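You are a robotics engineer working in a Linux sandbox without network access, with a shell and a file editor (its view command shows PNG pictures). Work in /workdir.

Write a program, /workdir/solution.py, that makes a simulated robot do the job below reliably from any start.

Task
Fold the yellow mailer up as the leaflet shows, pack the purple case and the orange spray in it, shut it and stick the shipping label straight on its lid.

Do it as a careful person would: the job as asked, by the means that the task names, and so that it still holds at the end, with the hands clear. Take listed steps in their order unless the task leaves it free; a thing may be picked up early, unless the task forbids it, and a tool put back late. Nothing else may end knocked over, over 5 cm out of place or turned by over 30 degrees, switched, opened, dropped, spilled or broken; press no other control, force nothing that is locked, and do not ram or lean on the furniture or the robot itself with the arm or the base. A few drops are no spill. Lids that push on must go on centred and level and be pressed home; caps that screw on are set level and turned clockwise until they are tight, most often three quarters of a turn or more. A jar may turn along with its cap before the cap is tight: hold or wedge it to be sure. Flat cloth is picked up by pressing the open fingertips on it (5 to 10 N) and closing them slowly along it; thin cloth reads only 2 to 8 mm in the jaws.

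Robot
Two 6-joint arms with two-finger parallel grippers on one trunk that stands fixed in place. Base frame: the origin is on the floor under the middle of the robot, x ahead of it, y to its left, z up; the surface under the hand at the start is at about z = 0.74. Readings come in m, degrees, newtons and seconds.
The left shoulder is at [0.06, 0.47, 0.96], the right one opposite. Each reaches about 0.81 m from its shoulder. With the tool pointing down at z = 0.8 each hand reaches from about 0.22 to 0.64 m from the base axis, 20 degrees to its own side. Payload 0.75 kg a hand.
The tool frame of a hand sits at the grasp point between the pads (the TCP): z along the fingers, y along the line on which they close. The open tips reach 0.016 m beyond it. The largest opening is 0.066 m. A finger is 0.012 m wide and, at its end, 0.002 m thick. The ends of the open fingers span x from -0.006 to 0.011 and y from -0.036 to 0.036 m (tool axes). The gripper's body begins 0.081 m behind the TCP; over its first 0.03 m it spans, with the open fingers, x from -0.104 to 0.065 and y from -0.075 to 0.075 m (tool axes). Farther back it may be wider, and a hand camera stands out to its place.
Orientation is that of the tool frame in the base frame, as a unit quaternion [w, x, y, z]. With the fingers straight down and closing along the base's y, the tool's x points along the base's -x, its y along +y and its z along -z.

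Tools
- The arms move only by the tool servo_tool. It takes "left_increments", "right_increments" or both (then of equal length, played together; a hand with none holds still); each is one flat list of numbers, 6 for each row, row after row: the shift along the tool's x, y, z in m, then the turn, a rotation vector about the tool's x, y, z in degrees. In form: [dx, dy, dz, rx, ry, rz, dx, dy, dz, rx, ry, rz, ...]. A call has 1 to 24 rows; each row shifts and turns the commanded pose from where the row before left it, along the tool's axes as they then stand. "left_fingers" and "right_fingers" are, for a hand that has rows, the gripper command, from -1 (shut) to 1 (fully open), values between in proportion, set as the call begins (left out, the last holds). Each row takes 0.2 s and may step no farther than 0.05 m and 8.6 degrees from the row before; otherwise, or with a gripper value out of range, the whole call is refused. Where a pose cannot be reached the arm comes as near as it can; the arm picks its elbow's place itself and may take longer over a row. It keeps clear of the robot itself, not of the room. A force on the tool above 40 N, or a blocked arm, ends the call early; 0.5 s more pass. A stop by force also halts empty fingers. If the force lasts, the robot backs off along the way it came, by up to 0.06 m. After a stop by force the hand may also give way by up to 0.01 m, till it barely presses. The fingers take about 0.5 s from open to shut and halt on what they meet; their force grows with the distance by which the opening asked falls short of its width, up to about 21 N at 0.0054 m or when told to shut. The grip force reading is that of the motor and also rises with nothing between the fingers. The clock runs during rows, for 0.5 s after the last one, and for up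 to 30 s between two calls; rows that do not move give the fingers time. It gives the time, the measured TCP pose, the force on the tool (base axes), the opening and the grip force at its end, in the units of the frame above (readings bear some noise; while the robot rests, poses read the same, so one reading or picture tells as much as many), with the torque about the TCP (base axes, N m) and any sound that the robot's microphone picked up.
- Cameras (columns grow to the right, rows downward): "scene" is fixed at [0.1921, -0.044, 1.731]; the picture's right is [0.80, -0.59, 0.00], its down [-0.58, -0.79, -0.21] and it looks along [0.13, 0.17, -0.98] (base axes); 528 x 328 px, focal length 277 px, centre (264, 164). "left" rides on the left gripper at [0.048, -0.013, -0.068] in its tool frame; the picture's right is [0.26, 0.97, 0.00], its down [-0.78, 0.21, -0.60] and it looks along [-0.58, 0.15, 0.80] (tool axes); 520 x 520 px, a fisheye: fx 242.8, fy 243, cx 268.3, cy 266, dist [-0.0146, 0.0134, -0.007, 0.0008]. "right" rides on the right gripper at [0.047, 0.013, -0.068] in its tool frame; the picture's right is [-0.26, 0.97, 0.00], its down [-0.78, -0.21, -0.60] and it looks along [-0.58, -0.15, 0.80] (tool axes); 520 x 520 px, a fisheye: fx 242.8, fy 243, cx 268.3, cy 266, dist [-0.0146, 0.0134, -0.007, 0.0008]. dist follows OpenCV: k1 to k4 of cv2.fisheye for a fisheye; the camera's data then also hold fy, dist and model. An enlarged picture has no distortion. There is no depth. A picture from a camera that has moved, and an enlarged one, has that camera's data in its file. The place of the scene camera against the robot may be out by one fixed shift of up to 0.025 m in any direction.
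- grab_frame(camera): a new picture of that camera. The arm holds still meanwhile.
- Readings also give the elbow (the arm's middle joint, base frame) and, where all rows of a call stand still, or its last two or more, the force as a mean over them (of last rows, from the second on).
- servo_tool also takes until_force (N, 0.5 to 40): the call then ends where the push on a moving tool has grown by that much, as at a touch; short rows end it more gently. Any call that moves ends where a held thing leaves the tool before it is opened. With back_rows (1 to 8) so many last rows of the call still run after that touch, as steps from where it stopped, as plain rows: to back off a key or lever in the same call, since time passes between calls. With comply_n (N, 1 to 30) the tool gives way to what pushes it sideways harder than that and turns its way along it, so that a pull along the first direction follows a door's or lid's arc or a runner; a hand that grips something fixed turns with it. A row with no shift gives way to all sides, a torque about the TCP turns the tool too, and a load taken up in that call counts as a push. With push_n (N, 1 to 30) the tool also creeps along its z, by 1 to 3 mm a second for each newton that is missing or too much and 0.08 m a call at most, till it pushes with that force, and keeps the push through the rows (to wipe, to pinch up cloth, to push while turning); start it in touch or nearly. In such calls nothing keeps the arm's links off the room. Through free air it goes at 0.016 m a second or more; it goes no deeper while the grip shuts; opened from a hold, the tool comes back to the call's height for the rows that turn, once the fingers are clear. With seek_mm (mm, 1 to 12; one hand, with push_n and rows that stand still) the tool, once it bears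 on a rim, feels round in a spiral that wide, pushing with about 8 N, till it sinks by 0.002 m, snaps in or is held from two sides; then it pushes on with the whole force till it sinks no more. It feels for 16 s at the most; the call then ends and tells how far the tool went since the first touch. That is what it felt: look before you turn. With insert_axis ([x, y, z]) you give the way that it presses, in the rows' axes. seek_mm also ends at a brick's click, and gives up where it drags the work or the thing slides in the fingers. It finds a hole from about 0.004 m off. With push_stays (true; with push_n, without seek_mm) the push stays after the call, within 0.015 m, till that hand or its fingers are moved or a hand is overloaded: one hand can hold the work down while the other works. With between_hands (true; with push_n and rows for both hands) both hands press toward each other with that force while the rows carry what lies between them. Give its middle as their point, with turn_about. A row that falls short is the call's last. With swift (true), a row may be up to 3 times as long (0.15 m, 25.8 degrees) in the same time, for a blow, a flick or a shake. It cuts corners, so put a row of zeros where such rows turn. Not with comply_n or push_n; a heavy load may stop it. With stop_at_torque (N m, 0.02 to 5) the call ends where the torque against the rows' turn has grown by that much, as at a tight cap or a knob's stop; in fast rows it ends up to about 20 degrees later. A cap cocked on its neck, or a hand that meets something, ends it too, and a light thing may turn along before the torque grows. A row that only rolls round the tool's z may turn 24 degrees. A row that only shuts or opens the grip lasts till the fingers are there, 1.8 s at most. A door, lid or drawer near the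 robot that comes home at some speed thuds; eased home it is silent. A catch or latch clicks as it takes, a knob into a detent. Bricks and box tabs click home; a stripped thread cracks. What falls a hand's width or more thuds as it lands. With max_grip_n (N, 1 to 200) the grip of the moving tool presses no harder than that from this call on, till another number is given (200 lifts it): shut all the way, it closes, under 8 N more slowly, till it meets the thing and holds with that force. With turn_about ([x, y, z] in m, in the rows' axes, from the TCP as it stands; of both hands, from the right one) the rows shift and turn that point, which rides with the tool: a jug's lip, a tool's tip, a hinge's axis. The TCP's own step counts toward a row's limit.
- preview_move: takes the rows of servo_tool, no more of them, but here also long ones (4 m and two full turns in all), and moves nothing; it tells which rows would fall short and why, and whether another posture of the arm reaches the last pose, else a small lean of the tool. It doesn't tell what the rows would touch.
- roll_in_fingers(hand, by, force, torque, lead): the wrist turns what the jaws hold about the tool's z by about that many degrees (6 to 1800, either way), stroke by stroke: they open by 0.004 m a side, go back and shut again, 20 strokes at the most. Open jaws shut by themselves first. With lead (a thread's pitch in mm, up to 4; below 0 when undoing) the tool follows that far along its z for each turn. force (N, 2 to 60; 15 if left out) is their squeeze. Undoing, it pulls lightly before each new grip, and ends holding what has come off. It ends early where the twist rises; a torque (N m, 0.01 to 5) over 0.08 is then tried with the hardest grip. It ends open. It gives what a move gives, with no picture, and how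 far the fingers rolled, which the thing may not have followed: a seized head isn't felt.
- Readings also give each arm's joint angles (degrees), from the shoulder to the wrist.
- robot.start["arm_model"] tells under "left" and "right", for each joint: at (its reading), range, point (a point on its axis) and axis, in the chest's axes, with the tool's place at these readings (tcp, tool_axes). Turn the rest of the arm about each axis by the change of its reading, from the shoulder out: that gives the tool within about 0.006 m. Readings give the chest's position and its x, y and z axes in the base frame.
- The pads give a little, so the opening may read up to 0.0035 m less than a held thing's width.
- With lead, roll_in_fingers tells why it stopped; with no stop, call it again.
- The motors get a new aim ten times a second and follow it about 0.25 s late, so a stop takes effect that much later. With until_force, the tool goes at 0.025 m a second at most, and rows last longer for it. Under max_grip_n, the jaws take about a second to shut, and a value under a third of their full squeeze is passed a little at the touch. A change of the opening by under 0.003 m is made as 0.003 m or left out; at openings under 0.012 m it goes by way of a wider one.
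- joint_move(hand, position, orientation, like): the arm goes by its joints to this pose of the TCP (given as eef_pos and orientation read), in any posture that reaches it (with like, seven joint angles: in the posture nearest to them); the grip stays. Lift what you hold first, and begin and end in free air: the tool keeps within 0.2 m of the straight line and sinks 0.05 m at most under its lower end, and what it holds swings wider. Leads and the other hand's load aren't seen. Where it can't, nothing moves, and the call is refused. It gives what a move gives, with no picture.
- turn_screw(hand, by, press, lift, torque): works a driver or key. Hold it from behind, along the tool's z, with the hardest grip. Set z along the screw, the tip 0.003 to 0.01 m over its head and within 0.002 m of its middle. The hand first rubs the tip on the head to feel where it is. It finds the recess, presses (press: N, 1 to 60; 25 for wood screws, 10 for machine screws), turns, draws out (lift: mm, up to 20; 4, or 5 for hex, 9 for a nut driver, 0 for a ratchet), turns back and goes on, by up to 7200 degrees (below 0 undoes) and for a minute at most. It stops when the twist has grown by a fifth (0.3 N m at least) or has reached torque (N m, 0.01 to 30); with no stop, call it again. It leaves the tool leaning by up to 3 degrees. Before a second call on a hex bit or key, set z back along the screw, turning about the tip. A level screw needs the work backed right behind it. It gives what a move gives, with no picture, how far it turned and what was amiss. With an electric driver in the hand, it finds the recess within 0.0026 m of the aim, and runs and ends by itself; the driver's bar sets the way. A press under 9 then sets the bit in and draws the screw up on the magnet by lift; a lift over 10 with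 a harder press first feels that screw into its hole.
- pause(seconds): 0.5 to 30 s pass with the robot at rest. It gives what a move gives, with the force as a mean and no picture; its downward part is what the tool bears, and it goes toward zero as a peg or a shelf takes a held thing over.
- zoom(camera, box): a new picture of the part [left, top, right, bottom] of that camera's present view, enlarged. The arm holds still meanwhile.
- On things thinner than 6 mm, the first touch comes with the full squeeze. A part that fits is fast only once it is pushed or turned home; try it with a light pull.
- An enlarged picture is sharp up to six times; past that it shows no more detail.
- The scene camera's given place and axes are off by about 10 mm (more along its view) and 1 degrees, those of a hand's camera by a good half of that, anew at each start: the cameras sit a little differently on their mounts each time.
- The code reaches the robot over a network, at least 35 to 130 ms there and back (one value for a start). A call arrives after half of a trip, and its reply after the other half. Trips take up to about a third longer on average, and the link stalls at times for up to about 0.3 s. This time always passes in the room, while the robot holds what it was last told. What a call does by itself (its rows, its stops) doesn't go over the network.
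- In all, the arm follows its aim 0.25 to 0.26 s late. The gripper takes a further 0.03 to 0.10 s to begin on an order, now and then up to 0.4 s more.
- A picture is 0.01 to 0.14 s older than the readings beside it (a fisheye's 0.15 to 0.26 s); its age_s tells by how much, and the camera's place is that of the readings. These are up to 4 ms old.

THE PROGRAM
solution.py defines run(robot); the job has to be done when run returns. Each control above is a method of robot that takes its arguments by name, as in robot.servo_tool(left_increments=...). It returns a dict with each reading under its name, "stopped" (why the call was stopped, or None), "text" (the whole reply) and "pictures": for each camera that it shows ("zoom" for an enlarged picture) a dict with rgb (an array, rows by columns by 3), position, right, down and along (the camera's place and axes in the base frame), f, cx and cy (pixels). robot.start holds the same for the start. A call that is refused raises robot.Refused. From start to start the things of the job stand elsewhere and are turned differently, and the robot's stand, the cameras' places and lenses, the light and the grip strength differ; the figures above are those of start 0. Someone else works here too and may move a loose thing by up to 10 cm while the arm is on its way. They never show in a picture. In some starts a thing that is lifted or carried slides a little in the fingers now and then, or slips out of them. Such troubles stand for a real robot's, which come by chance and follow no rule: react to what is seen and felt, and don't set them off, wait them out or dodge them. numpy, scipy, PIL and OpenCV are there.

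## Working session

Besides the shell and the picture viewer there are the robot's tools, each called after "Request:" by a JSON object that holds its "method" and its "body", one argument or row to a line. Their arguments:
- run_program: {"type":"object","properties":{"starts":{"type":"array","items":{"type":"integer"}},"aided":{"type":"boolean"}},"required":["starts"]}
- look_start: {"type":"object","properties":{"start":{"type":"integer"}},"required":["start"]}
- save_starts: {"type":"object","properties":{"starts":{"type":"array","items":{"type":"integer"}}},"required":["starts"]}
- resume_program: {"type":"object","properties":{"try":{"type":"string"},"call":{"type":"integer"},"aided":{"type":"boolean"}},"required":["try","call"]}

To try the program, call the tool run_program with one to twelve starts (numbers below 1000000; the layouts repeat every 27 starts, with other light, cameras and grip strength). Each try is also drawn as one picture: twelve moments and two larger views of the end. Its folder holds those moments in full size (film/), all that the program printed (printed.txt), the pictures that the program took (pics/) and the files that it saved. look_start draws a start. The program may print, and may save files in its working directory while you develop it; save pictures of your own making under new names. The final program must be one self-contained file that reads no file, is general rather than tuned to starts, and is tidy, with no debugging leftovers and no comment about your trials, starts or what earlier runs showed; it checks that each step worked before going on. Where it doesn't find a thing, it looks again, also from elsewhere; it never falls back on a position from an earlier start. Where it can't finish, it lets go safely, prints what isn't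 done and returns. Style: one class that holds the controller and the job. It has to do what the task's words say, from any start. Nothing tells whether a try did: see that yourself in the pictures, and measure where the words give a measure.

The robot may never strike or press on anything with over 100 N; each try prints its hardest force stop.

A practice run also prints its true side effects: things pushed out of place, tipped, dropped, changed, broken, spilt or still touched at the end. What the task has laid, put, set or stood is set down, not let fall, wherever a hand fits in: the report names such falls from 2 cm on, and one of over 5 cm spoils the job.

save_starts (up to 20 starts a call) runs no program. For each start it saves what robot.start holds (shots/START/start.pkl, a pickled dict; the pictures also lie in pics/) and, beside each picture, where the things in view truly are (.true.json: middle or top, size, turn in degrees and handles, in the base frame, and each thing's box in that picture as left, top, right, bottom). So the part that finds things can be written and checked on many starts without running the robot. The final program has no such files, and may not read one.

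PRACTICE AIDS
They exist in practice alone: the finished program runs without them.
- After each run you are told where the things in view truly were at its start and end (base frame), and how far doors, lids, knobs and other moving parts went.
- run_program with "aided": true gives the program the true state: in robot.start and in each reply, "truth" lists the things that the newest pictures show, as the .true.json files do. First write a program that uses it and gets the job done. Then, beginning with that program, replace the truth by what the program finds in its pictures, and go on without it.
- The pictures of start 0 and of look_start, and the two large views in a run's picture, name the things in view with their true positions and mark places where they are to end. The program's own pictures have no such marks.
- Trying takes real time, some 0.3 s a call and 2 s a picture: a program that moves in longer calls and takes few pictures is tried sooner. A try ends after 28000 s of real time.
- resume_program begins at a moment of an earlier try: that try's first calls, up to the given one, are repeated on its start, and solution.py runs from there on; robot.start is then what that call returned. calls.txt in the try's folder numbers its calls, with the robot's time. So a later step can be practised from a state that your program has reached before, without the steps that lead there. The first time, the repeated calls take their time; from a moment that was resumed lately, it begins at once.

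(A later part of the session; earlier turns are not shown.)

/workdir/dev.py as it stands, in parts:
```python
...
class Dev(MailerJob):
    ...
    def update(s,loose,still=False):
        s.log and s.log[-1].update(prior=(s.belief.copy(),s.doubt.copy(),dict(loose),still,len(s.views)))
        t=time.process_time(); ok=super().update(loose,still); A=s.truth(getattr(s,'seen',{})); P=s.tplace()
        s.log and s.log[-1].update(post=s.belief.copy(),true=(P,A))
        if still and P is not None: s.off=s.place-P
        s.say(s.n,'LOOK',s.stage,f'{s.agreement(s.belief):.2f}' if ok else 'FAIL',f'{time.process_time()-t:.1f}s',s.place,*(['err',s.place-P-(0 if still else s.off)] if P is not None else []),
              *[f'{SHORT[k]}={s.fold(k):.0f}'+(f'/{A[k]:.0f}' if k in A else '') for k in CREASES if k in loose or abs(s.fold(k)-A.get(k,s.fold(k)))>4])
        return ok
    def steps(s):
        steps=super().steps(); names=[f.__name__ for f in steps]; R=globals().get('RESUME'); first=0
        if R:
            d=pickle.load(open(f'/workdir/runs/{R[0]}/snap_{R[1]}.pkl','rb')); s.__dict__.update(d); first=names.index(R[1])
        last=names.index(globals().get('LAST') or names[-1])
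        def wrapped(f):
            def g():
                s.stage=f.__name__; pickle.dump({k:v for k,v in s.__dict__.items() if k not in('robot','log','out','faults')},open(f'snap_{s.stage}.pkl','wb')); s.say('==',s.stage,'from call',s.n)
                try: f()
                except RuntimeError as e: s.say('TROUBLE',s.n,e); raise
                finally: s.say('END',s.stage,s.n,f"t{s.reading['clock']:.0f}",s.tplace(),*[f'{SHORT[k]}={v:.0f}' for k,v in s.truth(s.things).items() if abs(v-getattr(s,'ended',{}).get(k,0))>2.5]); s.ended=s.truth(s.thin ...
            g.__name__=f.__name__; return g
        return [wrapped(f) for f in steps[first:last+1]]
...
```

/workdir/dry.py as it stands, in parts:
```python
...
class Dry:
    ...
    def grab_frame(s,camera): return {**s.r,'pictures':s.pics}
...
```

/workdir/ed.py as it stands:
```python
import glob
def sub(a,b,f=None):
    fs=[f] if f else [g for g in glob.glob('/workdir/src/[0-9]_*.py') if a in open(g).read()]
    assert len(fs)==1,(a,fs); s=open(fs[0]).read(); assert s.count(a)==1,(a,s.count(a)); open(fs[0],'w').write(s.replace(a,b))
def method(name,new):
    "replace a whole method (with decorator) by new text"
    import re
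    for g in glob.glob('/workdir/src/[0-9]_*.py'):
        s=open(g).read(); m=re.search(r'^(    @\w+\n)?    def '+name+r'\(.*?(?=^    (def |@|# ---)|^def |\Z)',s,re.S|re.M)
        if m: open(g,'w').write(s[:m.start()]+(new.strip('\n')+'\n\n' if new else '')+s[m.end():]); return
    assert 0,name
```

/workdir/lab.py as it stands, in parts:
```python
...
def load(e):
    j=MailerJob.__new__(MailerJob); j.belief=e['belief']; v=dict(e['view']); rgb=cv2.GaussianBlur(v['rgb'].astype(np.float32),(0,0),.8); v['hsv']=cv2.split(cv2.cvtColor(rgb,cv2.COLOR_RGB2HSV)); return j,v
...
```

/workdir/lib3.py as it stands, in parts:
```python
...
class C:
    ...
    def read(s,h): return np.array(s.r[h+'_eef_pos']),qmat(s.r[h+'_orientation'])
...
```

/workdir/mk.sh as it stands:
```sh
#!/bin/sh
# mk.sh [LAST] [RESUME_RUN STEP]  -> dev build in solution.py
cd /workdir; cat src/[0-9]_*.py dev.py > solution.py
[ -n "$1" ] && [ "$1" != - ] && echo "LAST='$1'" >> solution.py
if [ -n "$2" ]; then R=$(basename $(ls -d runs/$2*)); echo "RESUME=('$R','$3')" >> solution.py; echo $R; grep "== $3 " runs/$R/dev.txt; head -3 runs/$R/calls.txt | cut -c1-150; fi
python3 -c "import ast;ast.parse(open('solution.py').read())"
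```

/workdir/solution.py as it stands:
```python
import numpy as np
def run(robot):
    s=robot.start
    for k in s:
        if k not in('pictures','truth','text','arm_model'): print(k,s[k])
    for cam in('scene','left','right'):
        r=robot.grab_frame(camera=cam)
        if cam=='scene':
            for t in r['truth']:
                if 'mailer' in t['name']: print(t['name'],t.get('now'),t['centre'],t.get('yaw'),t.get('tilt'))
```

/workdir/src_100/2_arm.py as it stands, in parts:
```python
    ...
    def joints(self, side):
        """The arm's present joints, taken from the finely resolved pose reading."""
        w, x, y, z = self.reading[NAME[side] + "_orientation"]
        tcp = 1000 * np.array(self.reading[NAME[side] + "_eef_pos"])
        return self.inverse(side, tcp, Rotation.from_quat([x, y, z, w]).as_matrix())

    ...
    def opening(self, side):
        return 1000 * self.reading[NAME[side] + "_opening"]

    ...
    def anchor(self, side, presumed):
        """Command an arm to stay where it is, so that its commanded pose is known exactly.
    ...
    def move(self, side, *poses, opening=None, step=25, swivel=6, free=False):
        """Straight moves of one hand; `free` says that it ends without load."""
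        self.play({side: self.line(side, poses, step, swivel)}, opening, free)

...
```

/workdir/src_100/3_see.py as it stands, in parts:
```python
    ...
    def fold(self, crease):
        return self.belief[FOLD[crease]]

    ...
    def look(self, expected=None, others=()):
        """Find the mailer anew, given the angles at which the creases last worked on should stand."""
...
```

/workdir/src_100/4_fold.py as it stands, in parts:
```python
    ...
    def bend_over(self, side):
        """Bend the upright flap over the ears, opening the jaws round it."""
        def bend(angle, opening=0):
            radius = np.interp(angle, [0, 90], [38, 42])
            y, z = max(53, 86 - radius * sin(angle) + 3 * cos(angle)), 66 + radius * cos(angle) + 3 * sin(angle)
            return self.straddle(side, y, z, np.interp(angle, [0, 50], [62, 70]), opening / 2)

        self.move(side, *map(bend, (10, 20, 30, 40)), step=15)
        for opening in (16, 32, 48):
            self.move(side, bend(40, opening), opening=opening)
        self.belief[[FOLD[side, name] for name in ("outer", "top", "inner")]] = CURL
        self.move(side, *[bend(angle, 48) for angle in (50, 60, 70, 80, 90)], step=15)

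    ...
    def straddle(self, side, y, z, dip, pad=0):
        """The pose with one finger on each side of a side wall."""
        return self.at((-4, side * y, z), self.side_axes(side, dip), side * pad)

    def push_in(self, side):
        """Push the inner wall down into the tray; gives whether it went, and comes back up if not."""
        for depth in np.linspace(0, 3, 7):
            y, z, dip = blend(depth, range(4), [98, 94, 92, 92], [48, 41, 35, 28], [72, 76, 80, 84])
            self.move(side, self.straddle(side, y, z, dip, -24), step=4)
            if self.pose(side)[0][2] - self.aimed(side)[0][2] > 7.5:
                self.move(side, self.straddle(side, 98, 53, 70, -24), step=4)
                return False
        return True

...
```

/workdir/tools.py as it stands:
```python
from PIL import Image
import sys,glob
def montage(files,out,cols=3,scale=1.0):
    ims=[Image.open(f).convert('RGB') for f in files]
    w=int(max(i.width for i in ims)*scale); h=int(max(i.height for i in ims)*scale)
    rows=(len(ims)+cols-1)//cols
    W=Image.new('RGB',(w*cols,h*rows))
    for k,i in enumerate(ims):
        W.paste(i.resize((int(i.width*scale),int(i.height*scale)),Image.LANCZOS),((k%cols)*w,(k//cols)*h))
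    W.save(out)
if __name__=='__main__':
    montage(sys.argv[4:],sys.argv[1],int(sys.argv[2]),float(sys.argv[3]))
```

Request:
{"method": "resume_program", "body": {
  "try": "100_start5402",
  "call": 252,
  "aided": true
}}

```text
start 5402: the program crashed; ended at 507 s after 1 calls; force stops 0; side effects: order box right back ear is still touched; order box left side is still touched; order box left inner is still touched; picture: runs/102_start5402/film.png
truly, at the start (base frame, m): yellow mailer middle [0.3, 0.076, 0.749], turned -90.0 degrees; purple case middle [0.307, 0.372, 0.759], turned -17.0 degrees; yellow mailer inside top [0.304, 0.076, 0.751], turned -90.0 degrees; orange spray middle [0.541, 0.451, 0.765], turned -10.0 degrees; shipping label middle [0.41, -0.236, 0.823], turned -90.0 degrees; yellow mailer right back ear middle [0.389, -0.035, 0.749], turned to 0.0 degrees (shut 90.0, open 0.0); yellow mailer right outer wall middle [0.3, -0.044, 0.749], turned to 0.0 degrees (shut 90.0, open 0.0); yellow mailer right wall top middle [0.3, -0.079, 0.749], turned to -0.0 degrees (shut 90.0, open 0.0); yellow mailer right inner wall middle [0.3, -0.113, 0.749], turned to -0.0 degrees (shut 90.0, open 0.0); yellow mailer back wall middle [0.391, 0.076, 0.749], turned to -0.0 degrees (shut 90.0, open 0.0); packing board middle [0.392, 0.076, 0.744], turned -90.0 degrees; yellow mailer right lid wing middle [0.48, -0.024, 0.749], turned to 0.0 degrees (shut 90.0, open 0.0); yellow mailer right front ear middle [0.211, -0.035, 0.749], turned to -0.0 degrees (shut 90.0, open 0.0); yellow mailer lid middle [0.479, 0.076, 0.749], turned to 0.0 degrees (shut 90.0, open 0.0); yellow mailer front wall middle [0.21, 0.076, 0.749], turned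 to 0.0 degrees (shut 90.0, open 0.0); label feeder middle [0.453, -0.236, 0.785], turned -90.0 degrees
truly, at the end (base frame, m): yellow mailer middle [0.38, 0.073, 0.75], turned -95.0 degrees; purple case middle [0.308, 0.372, 0.759], turned -17.0 degrees; yellow mailer inside top [0.383, 0.073, 0.751], turned -95.0 degrees; orange spray middle [0.542, 0.451, 0.765], turned -10.0 degrees; shipping label middle [0.411, -0.236, 0.823], turned -90.0 degrees; yellow mailer right back ear middle [0.43, -0.042, 0.781], turned to 1.2 degrees (shut 90.0, open 0.0); yellow mailer left inner wall middle [0.384, 0.125, 0.824], turned to 8.9 degrees (shut 90.0, open 0.0); yellow mailer left wall top middle [0.387, 0.158, 0.814], turned to 64.9 degrees (shut 90.0, open 0.0); yellow mailer left outer wall middle [0.387, 0.161, 0.781], turned to 90.4 degrees (shut 90.0, open 0.0); yellow mailer left front ear middle [0.353, 0.161, 0.78], turned to 90.0 degrees (shut 90.0, open 0.0); yellow mailer left back ear middle [0.421, 0.155, 0.781], turned to 90.0 degrees (shut 90.0, open 0.0); yellow mailer right lid wing middle [0.465, -0.034, 0.862], turned to -1.4 degrees (shut 90.0, open 0.0); yellow mailer right outer wall middle [0.369, -0.046, 0.751], turned to 0.1 degrees (shut 90.0, open 0.0); yellow mailer right wall top middle [0.367, -0.081, 0.751], turned to 0.7 degrees (shut 90.0, open 0.0); yellow mailer right inner wall middle [0.364, -0.115, 0.751], turned to -0.0 degrees (shut 90.0, open 0.0); yellow mailer front wall middle [0.32, 0.078, 0.781], turned to 88.7 degrees (shut 90.0, open 0.0)
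truly, parts that move: yellow mailer right back ear turns from 90 (shut) to 0 (open) degrees: 0 at the start, -20.3 to 3.2 on the way, 1.2 at the end; yellow mailer right outer wall turns from 90 (shut) to 0 (open) degrees: 0 at the start, -0.1 to 1.2 on the way, 0.1 at the end; yellow mailer right wall top turns from 90 (shut) to 0 (open) degrees: -0 at the start, -0 to 0.8 on the way, 0.7 at the end; yellow mailer right inner wall turns from 90 (shut) to 0 (open) degrees: -0 at the start, -0 to -0 on the way, -0 at the end; yellow mailer back wall turns from 90 (shut) to 0 (open) degrees: -0 at the start, -0 to 145 on the way, 77.4 at the end; yellow mailer right lid wing turns from 90 (shut) to 0 (open) degrees: 0 at the start, -4.7 to 0 on the way, -1.4 at the end; yellow mailer right front ear turns from 90 (shut) to 0 (open) degrees: -0 at the start, -68.5 to 0.7 on the way, -10.7 at the end; yellow mailer lid turns from 90 (shut) to 0 (open) degrees: 0 at the start, -53.7 to 10 on the way, -27.2 at the end
stopped None
clock 506.9
left_eef_pos [0.3744, 0.1474, 0.8315]
left_orientation [0.145, 0.988, -0.056, -0.009]
left_ft_force [-11.6, 8.1, 16.4]
left_wrist_torque [0.02, -0.18, 0.17]
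left_opening 0.0475
left_grip_force 0.0
left_joint angles [39.6, 24.9, 0.0, 103.0, 20.0, 44.7, -160.3]
left_elbow [0.1989, 0.355, 1.2068]
right_eef_pos [0.423, -0.0518, 0.7972]
right_orientation [0.269, -0.628, 0.665, 0.3]
right_ft_force [-7.0, -4.6, 3.8]
right_wrist_torque [-0.01, -0.13, -0.18]
right_opening 0.0018
right_grip_force 33.0
right_joint angles [36.5, 41.7, 0.0, 93.4, 73.7, 39.0, -108.6]
right_elbow [0.2561, -0.3251, 1.1449]
left joints allow a turn about the tool's z of [10.0, -330.0]
chest position [-0.0003, -0.0, 0.9602]
chest axes [[1.0, 0.0, 0.0003], [0.0, 1.0, 0.0], [-0.0003, 0.0, 1.0]]
yellow mailer None [0.38, 0.073, 0.75] -95.0 0
Traceback (most recent call last):
  File "solution.py", line 10, in run
    if 'mailer' in t['name']: print(t['name'],t.get('now'),t['centre'],t.get('yaw'),t.get('tilt'))
                                                           ~^^^^^^^^^^
KeyError: 'centre'
```

```bash
cd /workdir && cat > tmp/probe.py <<'E'
import numpy as np
def run(robot):
    s=robot.start
    for k in('clock','left_eef_pos','left_orientation','left_ft_force','left_opening','right_eef_pos','right_orientation','right_ft_force','right_opening'): print(k,s[k])
    for cam in('left','right'):
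        r=robot.grab_frame(camera=cam)
E
cp tmp/probe.py solution.py; ls runs/102_start5402 runs/102_start5402/pics; cat runs/102_start5402/calls.txt | tail -30 | tr '\n' ';'; python3 - <<'E'
import pickle,numpy as np
L=pickle.load(open('/workdir/runs/101_start5402/log.pkl','rb'))
for e in L:
    if 240<=e['n']<=256:
        r=e['r']; print(e['n'],r['clock'],r['left_eef_pos'],r['left_orientation'],r['left_ft_force'],r['right_eef_pos'],r['right_orientation'],r['right_ft_force'])
E
```

```text
runs/102_start5402:
calls.txt
film
film.png
pics
printed.txt
solution.py

runs/102_start5402/pics:
296_scene.json
296_scene.png
224 464.6 s pause;225 466.0 s servo_tool;226 468.0 s servo_tool;227 469.8 s servo_tool;228 470.8 s servo_tool;229 472.8 s servo_tool;230 472.8 s zoom;231 473.0 s grab_frame;232 473.1 s grab_frame;233 476.3 s servo_tool;234 478.1 s servo_tool;235 481.5 s servo_tool;236 483.1 s servo_tool;237 487.2 s servo_tool;238 488.6 s servo_tool;239 489.9 s servo_tool;240 491.2 s servo_tool;241 492.6 s servo_tool;242 494.1 s servo_tool;243 495.6 s servo_tool;244 497.9 s servo_tool;245 499.6 s servo_tool;246 500.8 s servo_tool;247 502.2 s servo_tool;248 503.0 s servo_tool;249 504.0 s servo_tool;250 505.0 s servo_tool;251 505.9 s servo_tool;252 506.9 s servo_tool;253 507.0 s grab_frame;240 497.1 [0.376, 0.1559, 0.8561] [0.165, 0.984, -0.06, -0.015] [9.5, -7.8, -0.2] [0.3597, 0.0098, 0.7651] [0.184, -0.656, 0.714, 0.164] [-3.3, -6.9, 10.1]
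241 498.4 [0.3762, 0.1631, 0.8536] [0.166, 0.984, -0.057, -0.016] [8.6, -6.6, -1.9] [0.3597, 0.0099, 0.7651] [0.184, -0.656, 0.714, 0.164] [-3.4, -6.6, 9.0]
242 500.0 [0.375, 0.1492, 0.832] [0.159, 0.986, -0.059, -0.012] [0.5, -0.7, 16.4] [0.3599, 0.0099, 0.7651] [0.184, -0.656, 0.714, 0.164] [-2.7, -5.5, 8.6]
243 501.4 [0.3747, 0.1504, 0.8253] [0.155, 0.986, -0.06, -0.014] [2.5, -1.5, 6.5] [0.3597, -0.0046, 0.8507] [0.176, -0.653, 0.719, 0.159] [-2.3, -1.0, -6.9]
244 503.6 [0.3747, 0.1512, 0.824] [0.154, 0.986, -0.06, -0.015] [2.0, -2.0, 5.8] [0.4388, -0.0544, 0.8391] [0.221, -0.604, 0.69, 0.333] [-12.6, -7.5, 2.4]
245 505.4 [0.3746, 0.1515, 0.8235] [0.154, 0.986, -0.06, -0.015] [1.2, 0.4, 5.7] [0.4295, -0.0512, 0.7962] [0.225, -0.604, 0.686, 0.338] [4.0, 1.4, 4.2]
246 506.6 [0.3745, 0.1518, 0.8231] [0.153, 0.986, -0.061, -0.015] [0.4, -0.9, 5.7] [0.4292, -0.0518, 0.7948] [0.225, -0.604, 0.686, 0.338] [3.9, 2.0, 2.3]
247 508.0 [0.3743, 0.152, 0.8228] [0.153, 0.986, -0.06, -0.015] [-0.4, -0.5, 6.0] [0.4214, -0.0488, 0.7958] [0.288, -0.635, 0.659, 0.282] [12.4, 8.0, -7.8]
248 508.8 [0.3742, 0.1521, 0.8226] [0.153, 0.986, -0.06, -0.015] [-0.2, -0.7, 5.1] [0.4211, -0.0487, 0.7959] [0.29, -0.635, 0.658, 0.282] [12.4, 7.9, -6.7]
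249 509.8 [0.3752, 0.1529, 0.8184] [0.134, 0.989, -0.06, -0.014] [-6.8, 5.8, 4.1] [0.4209, -0.0487, 0.796] [0.29, -0.635, 0.658, 0.282] [10.7, 7.1, -7.7]
250 510.8 [0.3759, 0.1508, 0.8142] [0.114, 0.992, -0.06, -0.011] [-8.7, 7.8, 2.8] [0.4207, -0.049, 0.7961] [0.29, -0.635, 0.658, 0.282] [9.3, 6.4, -7.5]
251 511.8 [0.3771, 0.1498, 0.8104] [0.095, 0.994, -0.057, -0.009] [-8.0, 10.1, 3.3] [0.4206, -0.0491, 0.7962] [0.29, -0.635, 0.658, 0.282] [9.3, 5.3, -7.7]
252 512.6 [0.3781, 0.1491, 0.8079] [0.079, 0.995, -0.055, -0.006] [-8.9, 10.8, 5.4] [0.4206, -0.0492, 0.7962] [0.29, -0.635, 0.658, 0.282] [8.8, 4.8, -6.7]
253 513.6 [0.379, 0.148, 0.8054] [0.06, 0.997, -0.054, -0.005] [-7.8, 11.9, 5.4] [0.4208, -0.0495, 0.7962] [0.29, -0.634, 0.659, 0.282] [7.4, 5.6, -6.8]
254 514.6 [0.3802, 0.1475, 0.8018] [0.043, 0.998, -0.054, -0.002] [-7.9, 12.3, 5.7] [0.4208, -0.0496, 0.7962] [0.29, -0.634, 0.659, 0.282] [7.6, 4.3, -7.9]
255 516.2 [0.3805, 0.1465, 0.7971] [0.023, 0.998, -0.054, 0.001] [-0.5, 4.4, 6.4] [0.4215, -0.0503, 0.7965] [0.29, -0.634, 0.659, 0.282] [7.0, 2.6, -5.9]
256 517.0 [0.3805, 0.1464, 0.7971] [0.023, 0.998, -0.054, 0.001] [-0.3, 4.6, 6.5] [0.4214, -0.0497, 0.7963] [0.304, -0.635, 0.657, 0.269] [11.8, 6.5, -8.3]
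```

View /workdir/runs/102_start5402/film.png

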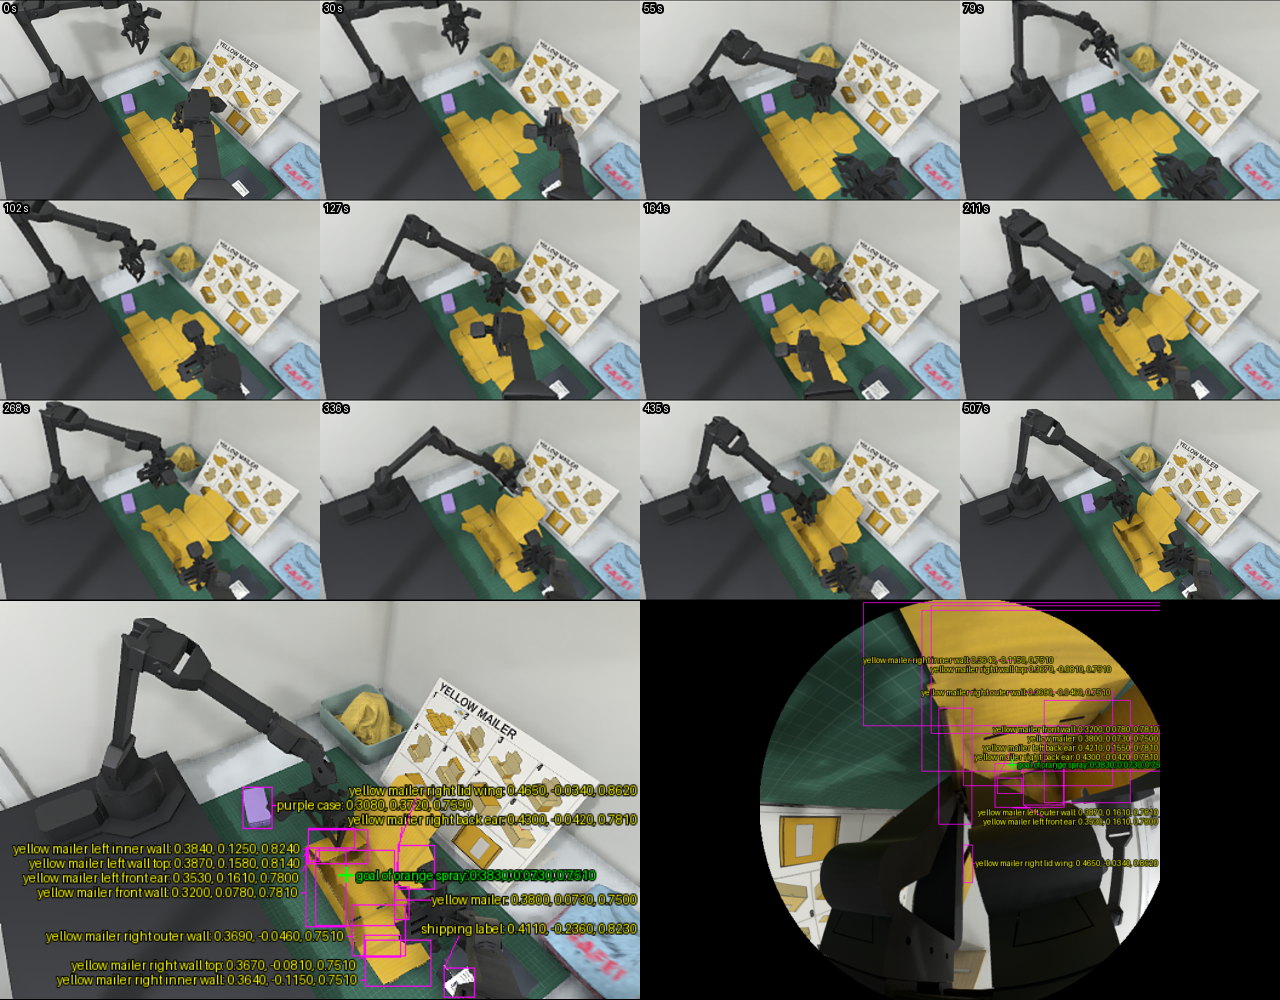

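```bash
cd /workdir && for d in runs/09[2-9]_* runs/101_*; do [ -f $d/dev.txt ] || continue; awk '/^== close_left_side/{on=1} /^END close_left/{on=0} on' $d/dev.txt | awk -v d=$(basename $d) '/ l\[/ && /op4[6-9]/{c++; if(c==2||c==3){s=s" | "$0}} END{if(s)print d, s}' | sed -E 's/[0-9]+ close_left_side //g; s/ +/ /g; s/\[ /[/g; s/op4[0-9.]+ //g; s/\.[0-9]//g' ; done | cut -c1-200
```

```text
097_start35 | l[-7 74 62] e[0 -1 1] F[1 -1 8] M[1 3 -0] Lt=70 Li=18 Lo=88 | l[-7 76 55] e[0 1 -1] F[-9 4 4] M[0 5 -0] Lt=84
097_start40 | l[-8 73 65] e[0 -2 4] F[1 -2 9] M[1 3 -0] Lt=70 Li=14 Lo=87 Lbe=89 | l[-8 75 57] e[-1 -1 2] F[-8 6 3] M[1 4 -0] Lt=85
098_start14142 | l[-8 74 64] e[0 -2 3] F[4 -1 7] M[2 3 -0] Lt=72 Li=15 Lo=88 | l[-9 75 57] e[-1 0 1] F[-9 4 4] M[1 4 0] Lt=86
098_start48 | l[-5 74 63] e[2 -2 2] F[4 -2 9] M[0 1 0] Lt=72 Li=15 Lo=88 | l[-5 74 57] e[3 -2 1] F[-11 5 4] M[0 2 1] Lt=85
098_start75 | l[-7 75 64] e[0 -1 4] F[5 -1 8] M[2 3 0] Lt=69 Li=15 Lo=88 | l[-9 76 57] e[-1 1 2] F[-10 5 4] M[1 3 0] Lt=85
099_start102 | l[-8 74 64] e[-1 -2 3] F[4 -1 7] M[1 2 0] Lt=72 Li=14 Lo=87 | l[-8 75 56] e[-1 0 1] F[-9 5 5] M[1 4 1] Lt=87
099_start48 | l[-5 74 63] e[2 -1 2] F[4 -1 8] M[0 1. 0] Lt=73 Li=14 Lo=87 | l[-7 75 56] e[1 0 0] F[-10 4 5] M[0 2. 1] Lt=88
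099_start50 | l[-6 76 63] e[1 1 2] F[4 -2 8] M[0 -0 0] Lt=75 Lo=85 Lbe=88 | l[-8 77 57] e[0 1 2] F[-9 6 4] M[1 2 1] Lt=86
099_start62 | l[-6 73 63] e[1 -3 2] F[3 -1 7] M[0 2. 0] Lt=70 Li=16 Lo=88 | l[-8 75 55] e[0 -1 0] F[-9 4 4] M[-1 4. 0] Lt=86
099_start75 | l[-8 74 64] e[0 -2 3] F[5 -2 9] M[2 4 -0] Lt=68 Li=16 Lo=88 Lbe=92 | l[-9 75 56] e[-2 0 1] F[-10 6 5] M[0 5 0] Lt=83
099_start78 | l[-9 75 62] e[-1 -1 1] F[3 -1 6] M[1 4 0] Lt=71 Li=15 Lbe=92 | l[-8 77 56] e[-1 2 1] F[-8 5 5] M[1 4 0] Lt=87
101_start5402 | l[-8 70 72] e[-1 -6 11] F[0 -1 16] M[2. 3 0] Lt=61 Lbe=96 | l[-9 74 57] e[-1 -1 2] F[-7 6 4] M[1. 5 -0] Lt=83
```

Request:
{"method": "resume_program", "body": {
  "try": "100_start5402",
  "call": 252,
  "aided": true
}}

```text
start 5402: the program ran to its end; ended at 507 s after 2 calls; force stops 0; side effects: order box right back ear is still touched; order box left side is still touched; order box left inner is still touched; picture: runs/103_start5402/film.png
truly, at the start (base frame, m): yellow mailer middle [0.3, 0.076, 0.749], turned -90.0 degrees; purple case middle [0.307, 0.372, 0.759], turned -17.0 degrees; yellow mailer inside top [0.304, 0.076, 0.751], turned -90.0 degrees; orange spray middle [0.541, 0.451, 0.765], turned -10.0 degrees; shipping label middle [0.41, -0.236, 0.823], turned -90.0 degrees; yellow mailer right back ear middle [0.389, -0.035, 0.749], turned to 0.0 degrees (shut 90.0, open 0.0); yellow mailer right outer wall middle [0.3, -0.044, 0.749], turned to 0.0 degrees (shut 90.0, open 0.0); yellow mailer right wall top middle [0.3, -0.079, 0.749], turned to -0.0 degrees (shut 90.0, open 0.0); yellow mailer right inner wall middle [0.3, -0.113, 0.749], turned to -0.0 degrees (shut 90.0, open 0.0); yellow mailer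 back wall middle [0.391, 0.076, 0.749], turned to -0.0 degrees (shut 90.0, open 0.0); packing board middle [0.392, 0.076, 0.744], turned -90.0 degrees; yellow mailer right lid wing middle [0.48, -0.024, 0.749], turned to 0.0 degrees (shut 90.0, open 0.0); yellow mailer right front ear middle [0.211, -0.035, 0.749], turned to -0.0 degrees (shut 90.0, open 0.0); yellow mailer lid middle [0.479, 0.076, 0.749], turned to 0.0 degrees (shut 90.0, open 0.0); yellow mailer front wall middle [0.21, 0.076, 0.749], turned to 0.0 degrees (shut 90.0, open 0.0); label feeder middle [0.453, -0.236, 0.785], turned -90.0 degrees
truly, at the end (base frame, m): yellow mailer middle [0.38, 0.073, 0.75], turned -95.0 degrees; purple case middle [0.308, 0.372, 0.759], turned -17.0 degrees; yellow mailer inside top [0.384, 0.073, 0.751], turned -95.0 degrees; shipping label middle [0.411, -0.236, 0.823], turned -90.0 degrees; yellow mailer right back ear middle [0.43, -0.042, 0.781], turned to 1.2 degrees (shut 90.0, open 0.0); yellow mailer left inner wall middle [0.384, 0.125, 0.824], turned to 8.9 degrees (shut 90.0, open 0.0); yellow mailer left wall top middle [0.387, 0.158, 0.814], turned to 64.9 degrees (shut 90.0, open 0.0); yellow mailer left outer wall middle [0.387, 0.161, 0.781], turned to 90.4 degrees (shut 90.0, open 0.0); yellow mailer left front ear middle [0.353, 0.161, 0.78], turned to 90.0 degrees (shut 90.0, open 0.0); yellow mailer left back ear middle [0.421, 0.155, 0.781], turned to 90.0 degrees (shut 90.0, open 0.0); yellow mailer right lid wing middle [0.465, -0.034, 0.862], turned to -1.4 degrees (shut 90.0, open 0.0); yellow mailer right outer wall middle [0.369, -0.046, 0.751], turned to 0.1 degrees (shut 90.0, open 0.0); yellow mailer right wall top middle [0.367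, -0.081, 0.751], turned to 0.7 degrees (shut 90.0, open 0.0); yellow mailer right inner wall middle [0.364, -0.115, 0.751], turned to -0.0 degrees (shut 90.0, open 0.0); yellow mailer front wall middle [0.32, 0.078, 0.781], turned to 88.7 degrees (shut 90.0, open 0.0); yellow mailer left lid wing middle [0.481, 0.166, 0.861], turned to -0.0 degrees (shut 90.0, open 0.0)
truly, parts that move: yellow mailer right back ear turns from 90 (shut) to 0 (open) degrees: 0 at the start, 0 to 1.2 on the way, 1.2 at the end; yellow mailer right outer wall turns from 90 (shut) to 0 (open) degrees: 0 at the start, 0 to 0.1 on the way, 0.1 at the end; yellow mailer right wall top turns from 90 (shut) to 0 (open) degrees: -0 at the start, -0 to 0.7 on the way, 0.7 at the end; yellow mailer right inner wall turns from 90 (shut) to 0 (open) degrees: -0 at the start, -0 to -0 on the way, -0 at the end; yellow mailer back wall turns from 90 (shut) to 0 (open) degrees: -0 at the start, -0 to -0 on the way, -0 at the end; yellow mailer right lid wing turns from 90 (shut) to 0 (open) degrees: 0 at the start, -1.4 to 0 on the way, -1.4 at the end; yellow mailer right front ear turns from 90 (shut) to 0 (open) degrees: -0 at the start, -0 to -0 on the way, -0 at the end; yellow mailer lid turns from 90 (shut) to 0 (open) degrees: 0 at the start, 0 to 0 on the way, 0 at the end
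clock 506.9
left_eef_pos [0.3744, 0.1474, 0.8315]
left_orientation [0.145, 0.988, -0.056, -0.009]
left_ft_force [-11.6, 8.1, 16.4]
left_opening 0.0475
right_eef_pos [0.423, -0.0518, 0.7972]
right_orientation [0.269, -0.628, 0.665, 0.3]
right_ft_force [-7.0, -4.6, 3.8]
right_opening 0.0018
```

```bash
cd /workdir && ls runs/103_start5402/pics && python3 tools.py tmp/a.png 2 1.2 runs/103_start5402/pics/*left.png runs/103_start5402/pics/*right.png; for d in runs/08[0-9]_* runs/09[0-9]_*; do [ -f $d/dev.txt ] || continue; awk '/^== close_left_side/{on=1} /^END close_left/{on=0} on' $d/dev.txt | awk -v d=$(basename $d) '/ l\[/ && /op4[6-9]/{c++; if(c==2){s=s" | "$0}} END{if(s)print d, s}' | sed -E 's/[0-9]+ close_left_side //g; s/ +/ /g; s/\[ /[/g; s/op4[0-9.]+ //g; s/\.[0-9]?//g; s/_start/ /' ; done | cut -c1-200
```

```text
297_left.json
297_left.png
298_right.json
298_right.png
080 10 | l[-8 73 62] e[0 -3 1] F[4 -1 8] M[1 2 0] Lt=71 Li=17 Lo=86
080 13 | l[-8 73 65] e[0 -3 5] F[2 -1 8] M[1 4 -0 ] Lt=68 Li=14 Lo=88
081 30 | l[-7 74 64] e[1 -2 3] F[4 -3 8] M[1 3 -0] Lt=70 Li=15 Lo=87 Lbe=93
081 38 | l[-8 74 65] e[0 -2 4] F[3 -1 7] M[0 2 0] Lt=70 Li=15 Lo=86
081 52 | l[-6 73 63] e[1 -2 2] F[3 -2 8] M[0 2 -0 ] Lt=71 Li=15 Lo=87
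081 8 | l[-8 73 64] e[-1 -3 3] F[3 -1 8] M[0 1 0] Lt=70 Li=15 Lo=88
082 21 | l[-7 74 63] e[0 -1 2] F[3 -1 8] M[1 2 0] Lt=72 Li=15 Lo=88
082 34 | l[-6 74 62] e[2 -1 2] F[5 -2 6] M[0 0 -0] Lt=76 Lo=86 Lbe=89
082 49 | l[-7 72 64] e[0 -3 3] F[4 -2 7] M[1 3 0] Lt=69 Li=16 Lo=88
082 51 | l[-7 75 62] e[0 -1 1] F[3 -1 6] M[0 1 0] Lt=74 Li=14 Lo=86
082 59 | l[-8 73 64] e[0 -3 3] F[2 -1 8] M[1 0 0] Lt=69 Li=15 Lo=87
082 77 | l[-5 73 65] e[2 -2 4] F[4 -1 8] M[1 0 -0] Lt=70 Li=14 Lo=86 Lbe=89
083 109 | l[-6 74 65] e[1 -2 4] F[4 -3 8] M[2 3 -0] Lt=70 Li=14 Lo=87
083 137 | l[-7 73 64] e[0 -3 3] F[3 -2 7] M[0 0 -0] Lt=73 Lo=86 Lbe=88
083 166 | l[-7 74 64] e[0 -2 3] F[3 -3 6] M[-0 1 -0] Lt=73 Lo=86 Lbe=88
083 195 | l[-7 73 64] e[1 -3 3] F[3 -1 8] M[2 2 -0] Lt=69 Li=14 Lo=88
083 225 | l[-6 74 64] e[2 -2 3] F[1 0 6] M[2 2 -0] Lt=70 Li=16 Lo=86 Lbe=89
083 255 | l[-9 73 62] e[-1 -2 1] F[4 -3 8] M[1 2 0] Lt=70 Li=18 Lo=87
084 14 | l[-7 73 65] e[1 -3 4] F[4 -3 7] M[0 0 -0] Lt=70 Li=14 Lo=87
084 15 | l[-7 73 63] e[0 -2 2] F[3 -4 7] M[1 1 -0] Lt=70 Li=16 Lo=87 Lbe=89
084 16 | l[-7 74 64] e[1 -2 4] F[4 -2 8] M[2 4 0] Lt=72 Li=14 Lo=86 Lbe=89
084 17 | l[-8 73 63] e[-1 -2 2] F[1 -1 7] M[1 4 0 ] Lt=69 Li=18 Lo=87
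084 18 | l[-6 73 65] e[1 -2 4] F[4 -2 7] M[0 2 0] Lt=72 Lo=86 Lbe=89
084 19 | l[-7 75 63] e[1 0 2] F[0 1 7] M[1 2 0] Lt=71 Li=15 Lo=86 Lbe=89
084 20 | l[-6 73 64] e[1 -3 3] F[4 -3 6] M[1 2 0] Lt=71 Li=14 Lo=87
084 26 | l[-5 75 63] e[2 -1 2] F[2 -2 8] M[2 4 -0] Lt=71 Li=16 Lo=86 Lbe=89
085 16 | l[-5 74 64] e[2 -2 4] F[3 -3 8] M[2 4 -0] Lt=70 Li=15 Lo=87
085 28 | l[-8 74 65] e[-1 -2 4] F[3 -2 8] M[2 3 -0] Lt=70 Li=14 Lo=87
086 27 | l[-9 74 64] e[-1 -2 3] F[3 -3 7] M[1 2 -0] Lt=70 Li=15 Lo=87
086 28 | l[-8 74 63] e[0 -1 2] F[4 -2 8] M[2 4 0] Lt=72 Li=16 Lo=87
086 29 | l[-9 74 64] e[-1 -2 4] F[3 -1 8] M[3 4 -0] Lt=70 Li=16 Lo=87
086 30 | l[-8 73 63] e[0 -3 3] F[3 -1 7] M[0 1 -0] Lt=71 Li=15 Lo=87
086 31 | l[-8 73 65] e[0 -2 4] F[3 -2 7] M[1 4 0] Lt=70 Li=15 Lo=87
086 34 | l[-6 73 65] e[2 -2 4] F[3 -2 8] M[0 1 -0] Lt=70 Li=14 Lo=87
090 1090 | l[-7 74 63] e[0 -2 2] F[1 -1 7] M[1 1 0] Lt=72 Li=14 Lo=87
090 1105 | l[-7 72 64] e[0 -3 3] F[1 -1 7] M[0 3 -0] Lt=70 Li=14 Lo=88
097 35 | l[-7 74 62] e[0 -1 1] F[1 -1 8] M[1 3 -0] Lt=70 Li=18 Lo=88
097 40 | l[-8 73 65] e[0 -2 4] F[1 -2 9] M[1 3 -0] Lt=70 Li=14 Lo=87 Lbe=89
098 14142 | l[-8 74 64] e[0 -2 3] F[4 -1 7] M[2 3 -0] Lt=72 Li=15 Lo=88
098 48 | l[-5 74 63] e[2 -2 2] F[4 -2 9] M[0 1 0] Lt=72 Li=15 Lo=88
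098 75 | l[-7 75 64] e[0 -1 4] F[5 -1 8] M[2 3 0] Lt=69 Li=15 Lo=88
099 102 | l[-8 74 64] e[-1 -2 3] F[4 -1 7] M[1 2 0] Lt=72 Li=14 Lo=87
099 48 | l[-5 74 63] e[2 -1 2] F[4 -1 8] M[0 1 0] Lt=73 Li=14 Lo=87
099 50 | l[-6 76 63] e[1 1 2] F[4 -2 8] M[0 -0 0] Lt=75 Lo=85 Lbe=88
099 62 | l[-6 73 63] e[1 -3 2] F[3 -1 7] M[0 2 0] Lt=70 Li=16 Lo=88
099 75 | l[-8 74 64] e[0 -2 3] F[5 -2 9] M[2 4 -0] Lt=68 Li=16 Lo=88 Lbe=92
099 78 | l[-9 75 62] e[-1 -1 1] F[3 -1 6] M[1 4 0] Lt=71 Li=15 Lbe=92
```

View /workdir/tmp/a.png

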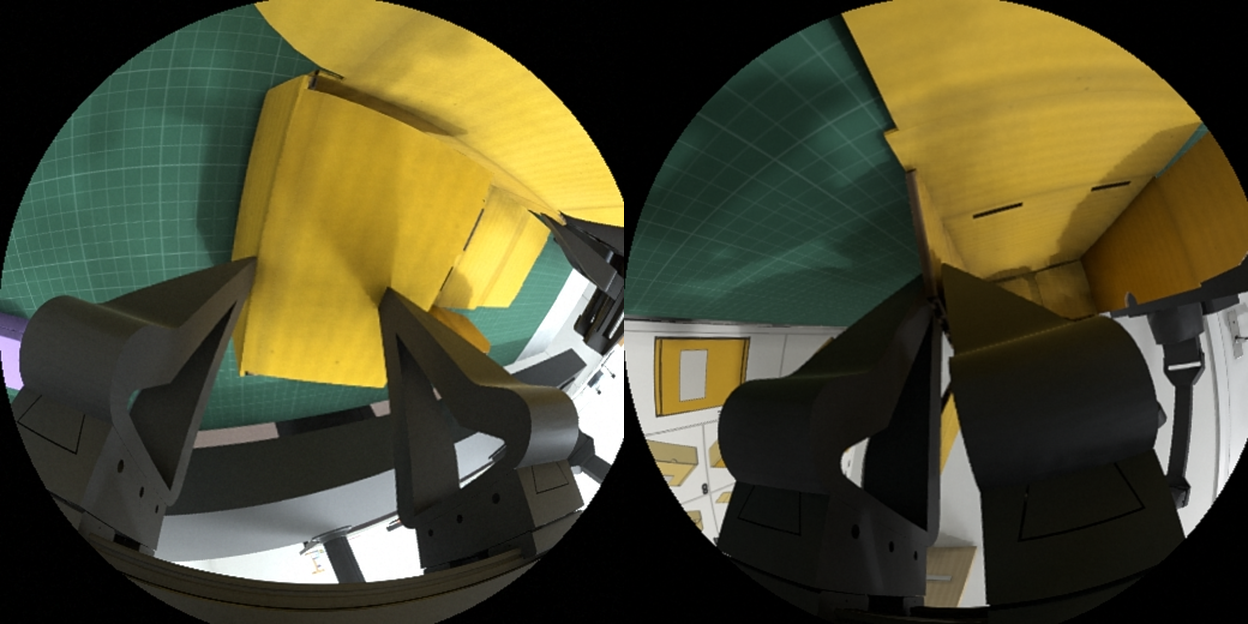

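```bash
cd /workdir && sed -n '/def let_go/,$p' src/5_pack.py; sed -n '/def look(/,/^    def /p' src/3_see.py; sed -n '/def update(/,/^    def /p' src/3_see.py
```

```text
    def let_go(self):
        """Set down what is carried and back out of the work; the hand that holds the mailer goes last."""
        self.goal = {side: self.joints(side) for side in HANDS}
        for side in (self.busy, -self.busy):
            with suppress(RuntimeError):
                if side in self.rest:
                    tip, axes = self.rest.pop(side)
                    self.move(side, (np.r_[tip[:2], max(tip[2], self.aimed(side)[0][2])], axes))
                    self.move(side, (tip, axes), step=8)
                elif not self.holds_wall(side):
                    self.retrace(side)
            with suppress(RuntimeError):
                self.grip(side, min(66, self.opening(side) + 24))
            for distance, rise in ((60, 50), (20, 80), (0, 50)) if self.aimed(side)[0][2] < MAT + 150 else ():
                with suppress(RuntimeError):
                    self.back_off(side, distance, rise)
                    break
        for side in HANDS:
            with suppress(RuntimeError):
                self.park(side)

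    def attempt(self, step):
        """Carry out a step; after a mishap, let go, look afresh and begin the step again."""
        for tries in range(3):
            try:
                if tries and self.blank is not None:
                    self.look({crease: self.fold(crease) for crease in CREASES}, others=(0, 45, 90))
                step()
                return True
            except (RuntimeError, ValueError) as trouble:
                print(f"Trouble in '{step.__name__.replace('_', ' ')}': {trouble}.")
                self.let_go()
        return False

    def work(self):
        steps = self.steps()
        while steps and self.attempt(steps[0]):
            steps.pop(0)
        if steps:
            print("Not done:", ", ".join(step.__name__.replace("_", " ") for step in steps))
        else:
            print("The mailer is folded, packed, shut and labelled.")


def run(robot):
    MailerJob(robot).work()
    def look(self, expected=None, others=()):
        """Find the mailer anew, given the angles at which the creases last worked on should stand."""
        expected = expected or {}
        loose = {name: (self.fold(name), *others) for name in expected}
        self.belief[[FOLD[name] for name in expected]] = list(expected.values())
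        for _ in range(2):
            self.views = [self.photograph(camera) for camera in (SCENE, *HANDS)]
            if self.update(loose):
                return
        raise RuntimeError("the mailer does not look as it should")

    def update(self, loose, still=False):
        """Take the views into the estimate; gives whether they bear it out.

        `loose` names the creases that were worked on and may be far from where they are believed, each
        with other angles worth trying, such as the one it had before.
        """
        def better(fit, start, guess, margin):
            other = self.refine(start, guess, doubt)
            return other if other[2] > fit[2] + margin else fit

        spread = np.zeros(len(SPREAD))
        if not still:
            spread[PLACE], spread[list(FOLD.values())] = (15, 15, 4), 1
            spread[[FOLD[name] for name in loose]] = 12
        doubt = self.doubt + np.diag(spread ** 2)
        fit = self.refine(self.belief, self.belief, doubt)
        if fit[2] < .8:
            doubt[PLACE, PLACE] += np.square([0, 0, 0] if still else [80, 80, 20])
            fit = better(fit, self.search(140), self.belief, .01)
        for name, others in loose.items():
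            nearby = [self.fold(name) + change for change in (-30, 30) if fit[2] < .8]
            for angle in [angle for angle in others if abs(angle - self.fold(name)) > 25] + nearby:
                start = fit[0].copy()
                start[FOLD[name]] = angle
                fit = better(fit, start, start, .035)
        as_expected = not still and np.linalg.norm(fit[0][:2] - self.place[:2]) < 12
        borne_out = fit[2] > (.52 if as_expected else .6)
        if borne_out:
            self.belief, self.doubt, _ = fit
        return borne_out

    def look(self, expected=None, others=()):
```

```bash
cd /workdir && python3 - <<'E'
from ed import *
sub("max(53, 86 - radius","max(58, 86 - radius")
sub("""                self.move(side, self.straddle(side, 98, 53, 70, -24), step=4)
                return False""","""                self.move(side, *[self.straddle(side, y, z, 70, -24) for y, z in ((98, 66), (108, 64), (104, 53))],
                          step=4)
                return False""")
sub('''"""Bend the upright flap over the ears, opening the jaws round it."""''','''"""Bend the upright flap over the ears, opening the jaws so that the outer finger clears the wall."""''')
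s=open('dev.py').read()
s=s.replace("s.__dict__.update(d); first=names.index(R[1])","""s.__dict__.update(d); first=names.index(R[1])
            if globals().get('RESYNC'):
                s.reading=dict(s.robot.start); s.goal={h:s.joints(h) for h in HANDS}; s.jaws={h:s.opening(h) for h in HANDS}
                for h in HANDS: s.anchor(h,s.joints(h))
                RESYNC(s); s.look({c:s.fold(c) for c in CREASES},others=(0,45,90))""")
open('dev.py','w').write(s)
E
sh mk.sh close_left_side 101 close_left_side; cat >> solution.py <<'E'
def RESYNC(s): s.belief[[FOLD[LEFT,n] for n in('outer','top','inner')]]=CURL; s.belief[FOLD['back']]=90
E
```

```text
101_start5402
== close_left_side from call 232
1 0.8 s joint_move
2 2.4 s servo_tool
3 3.6 s pause
```

Request:
{"method": "resume_program", "body": {
  "try": "100_start5402",
  "call": 275,
  "aided": true
}}

```text
start 5402: the program ran to its end; ended at 847 s after 158 calls; force stops 1, the hardest at 40 N; side effects: none; picture: runs/104_start5402/film.png
truly, at the start (base frame, m): yellow mailer middle [0.3, 0.076, 0.749], turned -90.0 degrees; purple case middle [0.307, 0.372, 0.759], turned -17.0 degrees; yellow mailer inside top [0.304, 0.076, 0.751], turned -90.0 degrees; orange spray middle [0.541, 0.451, 0.765], turned -10.0 degrees; shipping label middle [0.41, -0.236, 0.823], turned -90.0 degrees; yellow mailer right back ear middle [0.389, -0.035, 0.749], turned to 0.0 degrees (shut 90.0, open 0.0); yellow mailer right outer wall middle [0.3, -0.044, 0.749], turned to 0.0 degrees (shut 90.0, open 0.0); yellow mailer right wall top middle [0.3, -0.079, 0.749], turned to -0.0 degrees (shut 90.0, open 0.0); yellow mailer right inner wall middle [0.3, -0.113, 0.749], turned to -0.0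 degrees (shut 90.0, open 0.0); yellow mailer back wall middle [0.391, 0.076, 0.749], turned to -0.0 degrees (shut 90.0, open 0.0); packing board middle [0.392, 0.076, 0.744], turned -90.0 degrees; yellow mailer right lid wing middle [0.48, -0.024, 0.749], turned to 0.0 degrees (shut 90.0, open 0.0); yellow mailer right front ear middle [0.211, -0.035, 0.749], turned to -0.0 degrees (shut 90.0, open 0.0); yellow mailer lid middle [0.479, 0.076, 0.749], turned to 0.0 degrees (shut 90.0, open 0.0); yellow mailer front wall middle [0.21, 0.076, 0.749], turned to 0.0 degrees (shut 90.0, open 0.0); label feeder middle [0.453, -0.236, 0.785], turned -90.0 degrees
truly, at the end (base frame, m): yellow mailer middle [0.403, 0.068, 0.749], turned -94.0 degrees; purple case middle [0.308, 0.372, 0.759], turned -17.0 degrees; yellow mailer inside top [0.407, 0.068, 0.751], turned -94.0 degrees; orange spray middle [0.542, 0.451, 0.765], turned -10.0 degrees; shipping label middle [0.411, -0.236, 0.823], turned -90.0 degrees; yellow mailer left inner wall middle [0.415, 0.23, 0.793], turned to -25.7 degrees (shut 90.0, open 0.0); yellow mailer left lid wing middle [0.524, 0.159, 0.854], turned to -0.0 degrees (shut 90.0, open 0.0); yellow mailer right lid wing middle [0.509, -0.041, 0.854], turned to 0.7 degrees (shut 90.0, open 0.0); yellow mailer left wall top middle [0.414, 0.218, 0.761], turned to 85.9 degrees (shut 90.0, open 0.0); yellow mailer right front ear middle [0.326, -0.037, 0.779], turned to -14.4 degrees (shut 90.0, open 0.0); yellow mailer right inner wall middle [0.389, -0.121, 0.75], turned to -0.1 degrees (shut 90.0, open 0.0); yellow mailer left back ear middle [0.451, 0.153, 0.785], turned to 82.5 degrees (shut 90.0, open 0.0); yellow mailer left front ear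 middle [0.373, 0.158, 0.783], turned to 83.2 degrees (shut 90.0, open 0.0); yellow mailer right wall top middle [0.391, -0.086, 0.75], turned to 0.2 degrees (shut 90.0, open 0.0); yellow mailer right back ear middle [0.461, -0.048, 0.779], turned to 1.1 degrees (shut 90.0, open 0.0); yellow mailer left outer wall middle [0.412, 0.187, 0.753], turned to 7.1 degrees (shut 90.0, open 0.0)
truly, parts that move: yellow mailer right back ear turns from 90 (shut) to 0 (open) degrees: 0 at the start, -2 to 4.3 on the way, 1.1 at the end; yellow mailer right outer wall turns from 90 (shut) to 0 (open) degrees: 0 at the start, 0 to 0.7 on the way, 0 at the end; yellow mailer right wall top turns from 90 (shut) to 0 (open) degrees: -0 at the start, -0 to 0.7 on the way, 0.2 at the end; yellow mailer right inner wall turns from 90 (shut) to 0 (open) degrees: -0 at the start, -0.1 to -0 on the way, -0.1 at the end; yellow mailer back wall turns from 90 (shut) to 0 (open) degrees: -0 at the start, -0 to 91.7 on the way, 75 at the end; yellow mailer right lid wing turns from 90 (shut) to 0 (open) degrees: 0 at the start, -1.9 to 0.7 on the way, 0.7 at the end; yellow mailer right front ear turns from 90 (shut) to 0 (open) degrees: -0 at the start, -14.4 to -0 on the way, -14.4 at the end; yellow mailer lid turns from 90 (shut) to 0 (open) degrees: 0 at the start, -29 to 0 on the way, -27 at the end
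Trouble in 'close left side': the left inner wall does not go down.
Trouble in 'close left side': the left side wall did not lock.
Trouble in 'close left side': stopped in row 10 (left hand): the force on the tool passed its limit at 40 N (the readings are from after the stop); the commanded pose is now the measured one.
Not done: close left side
```

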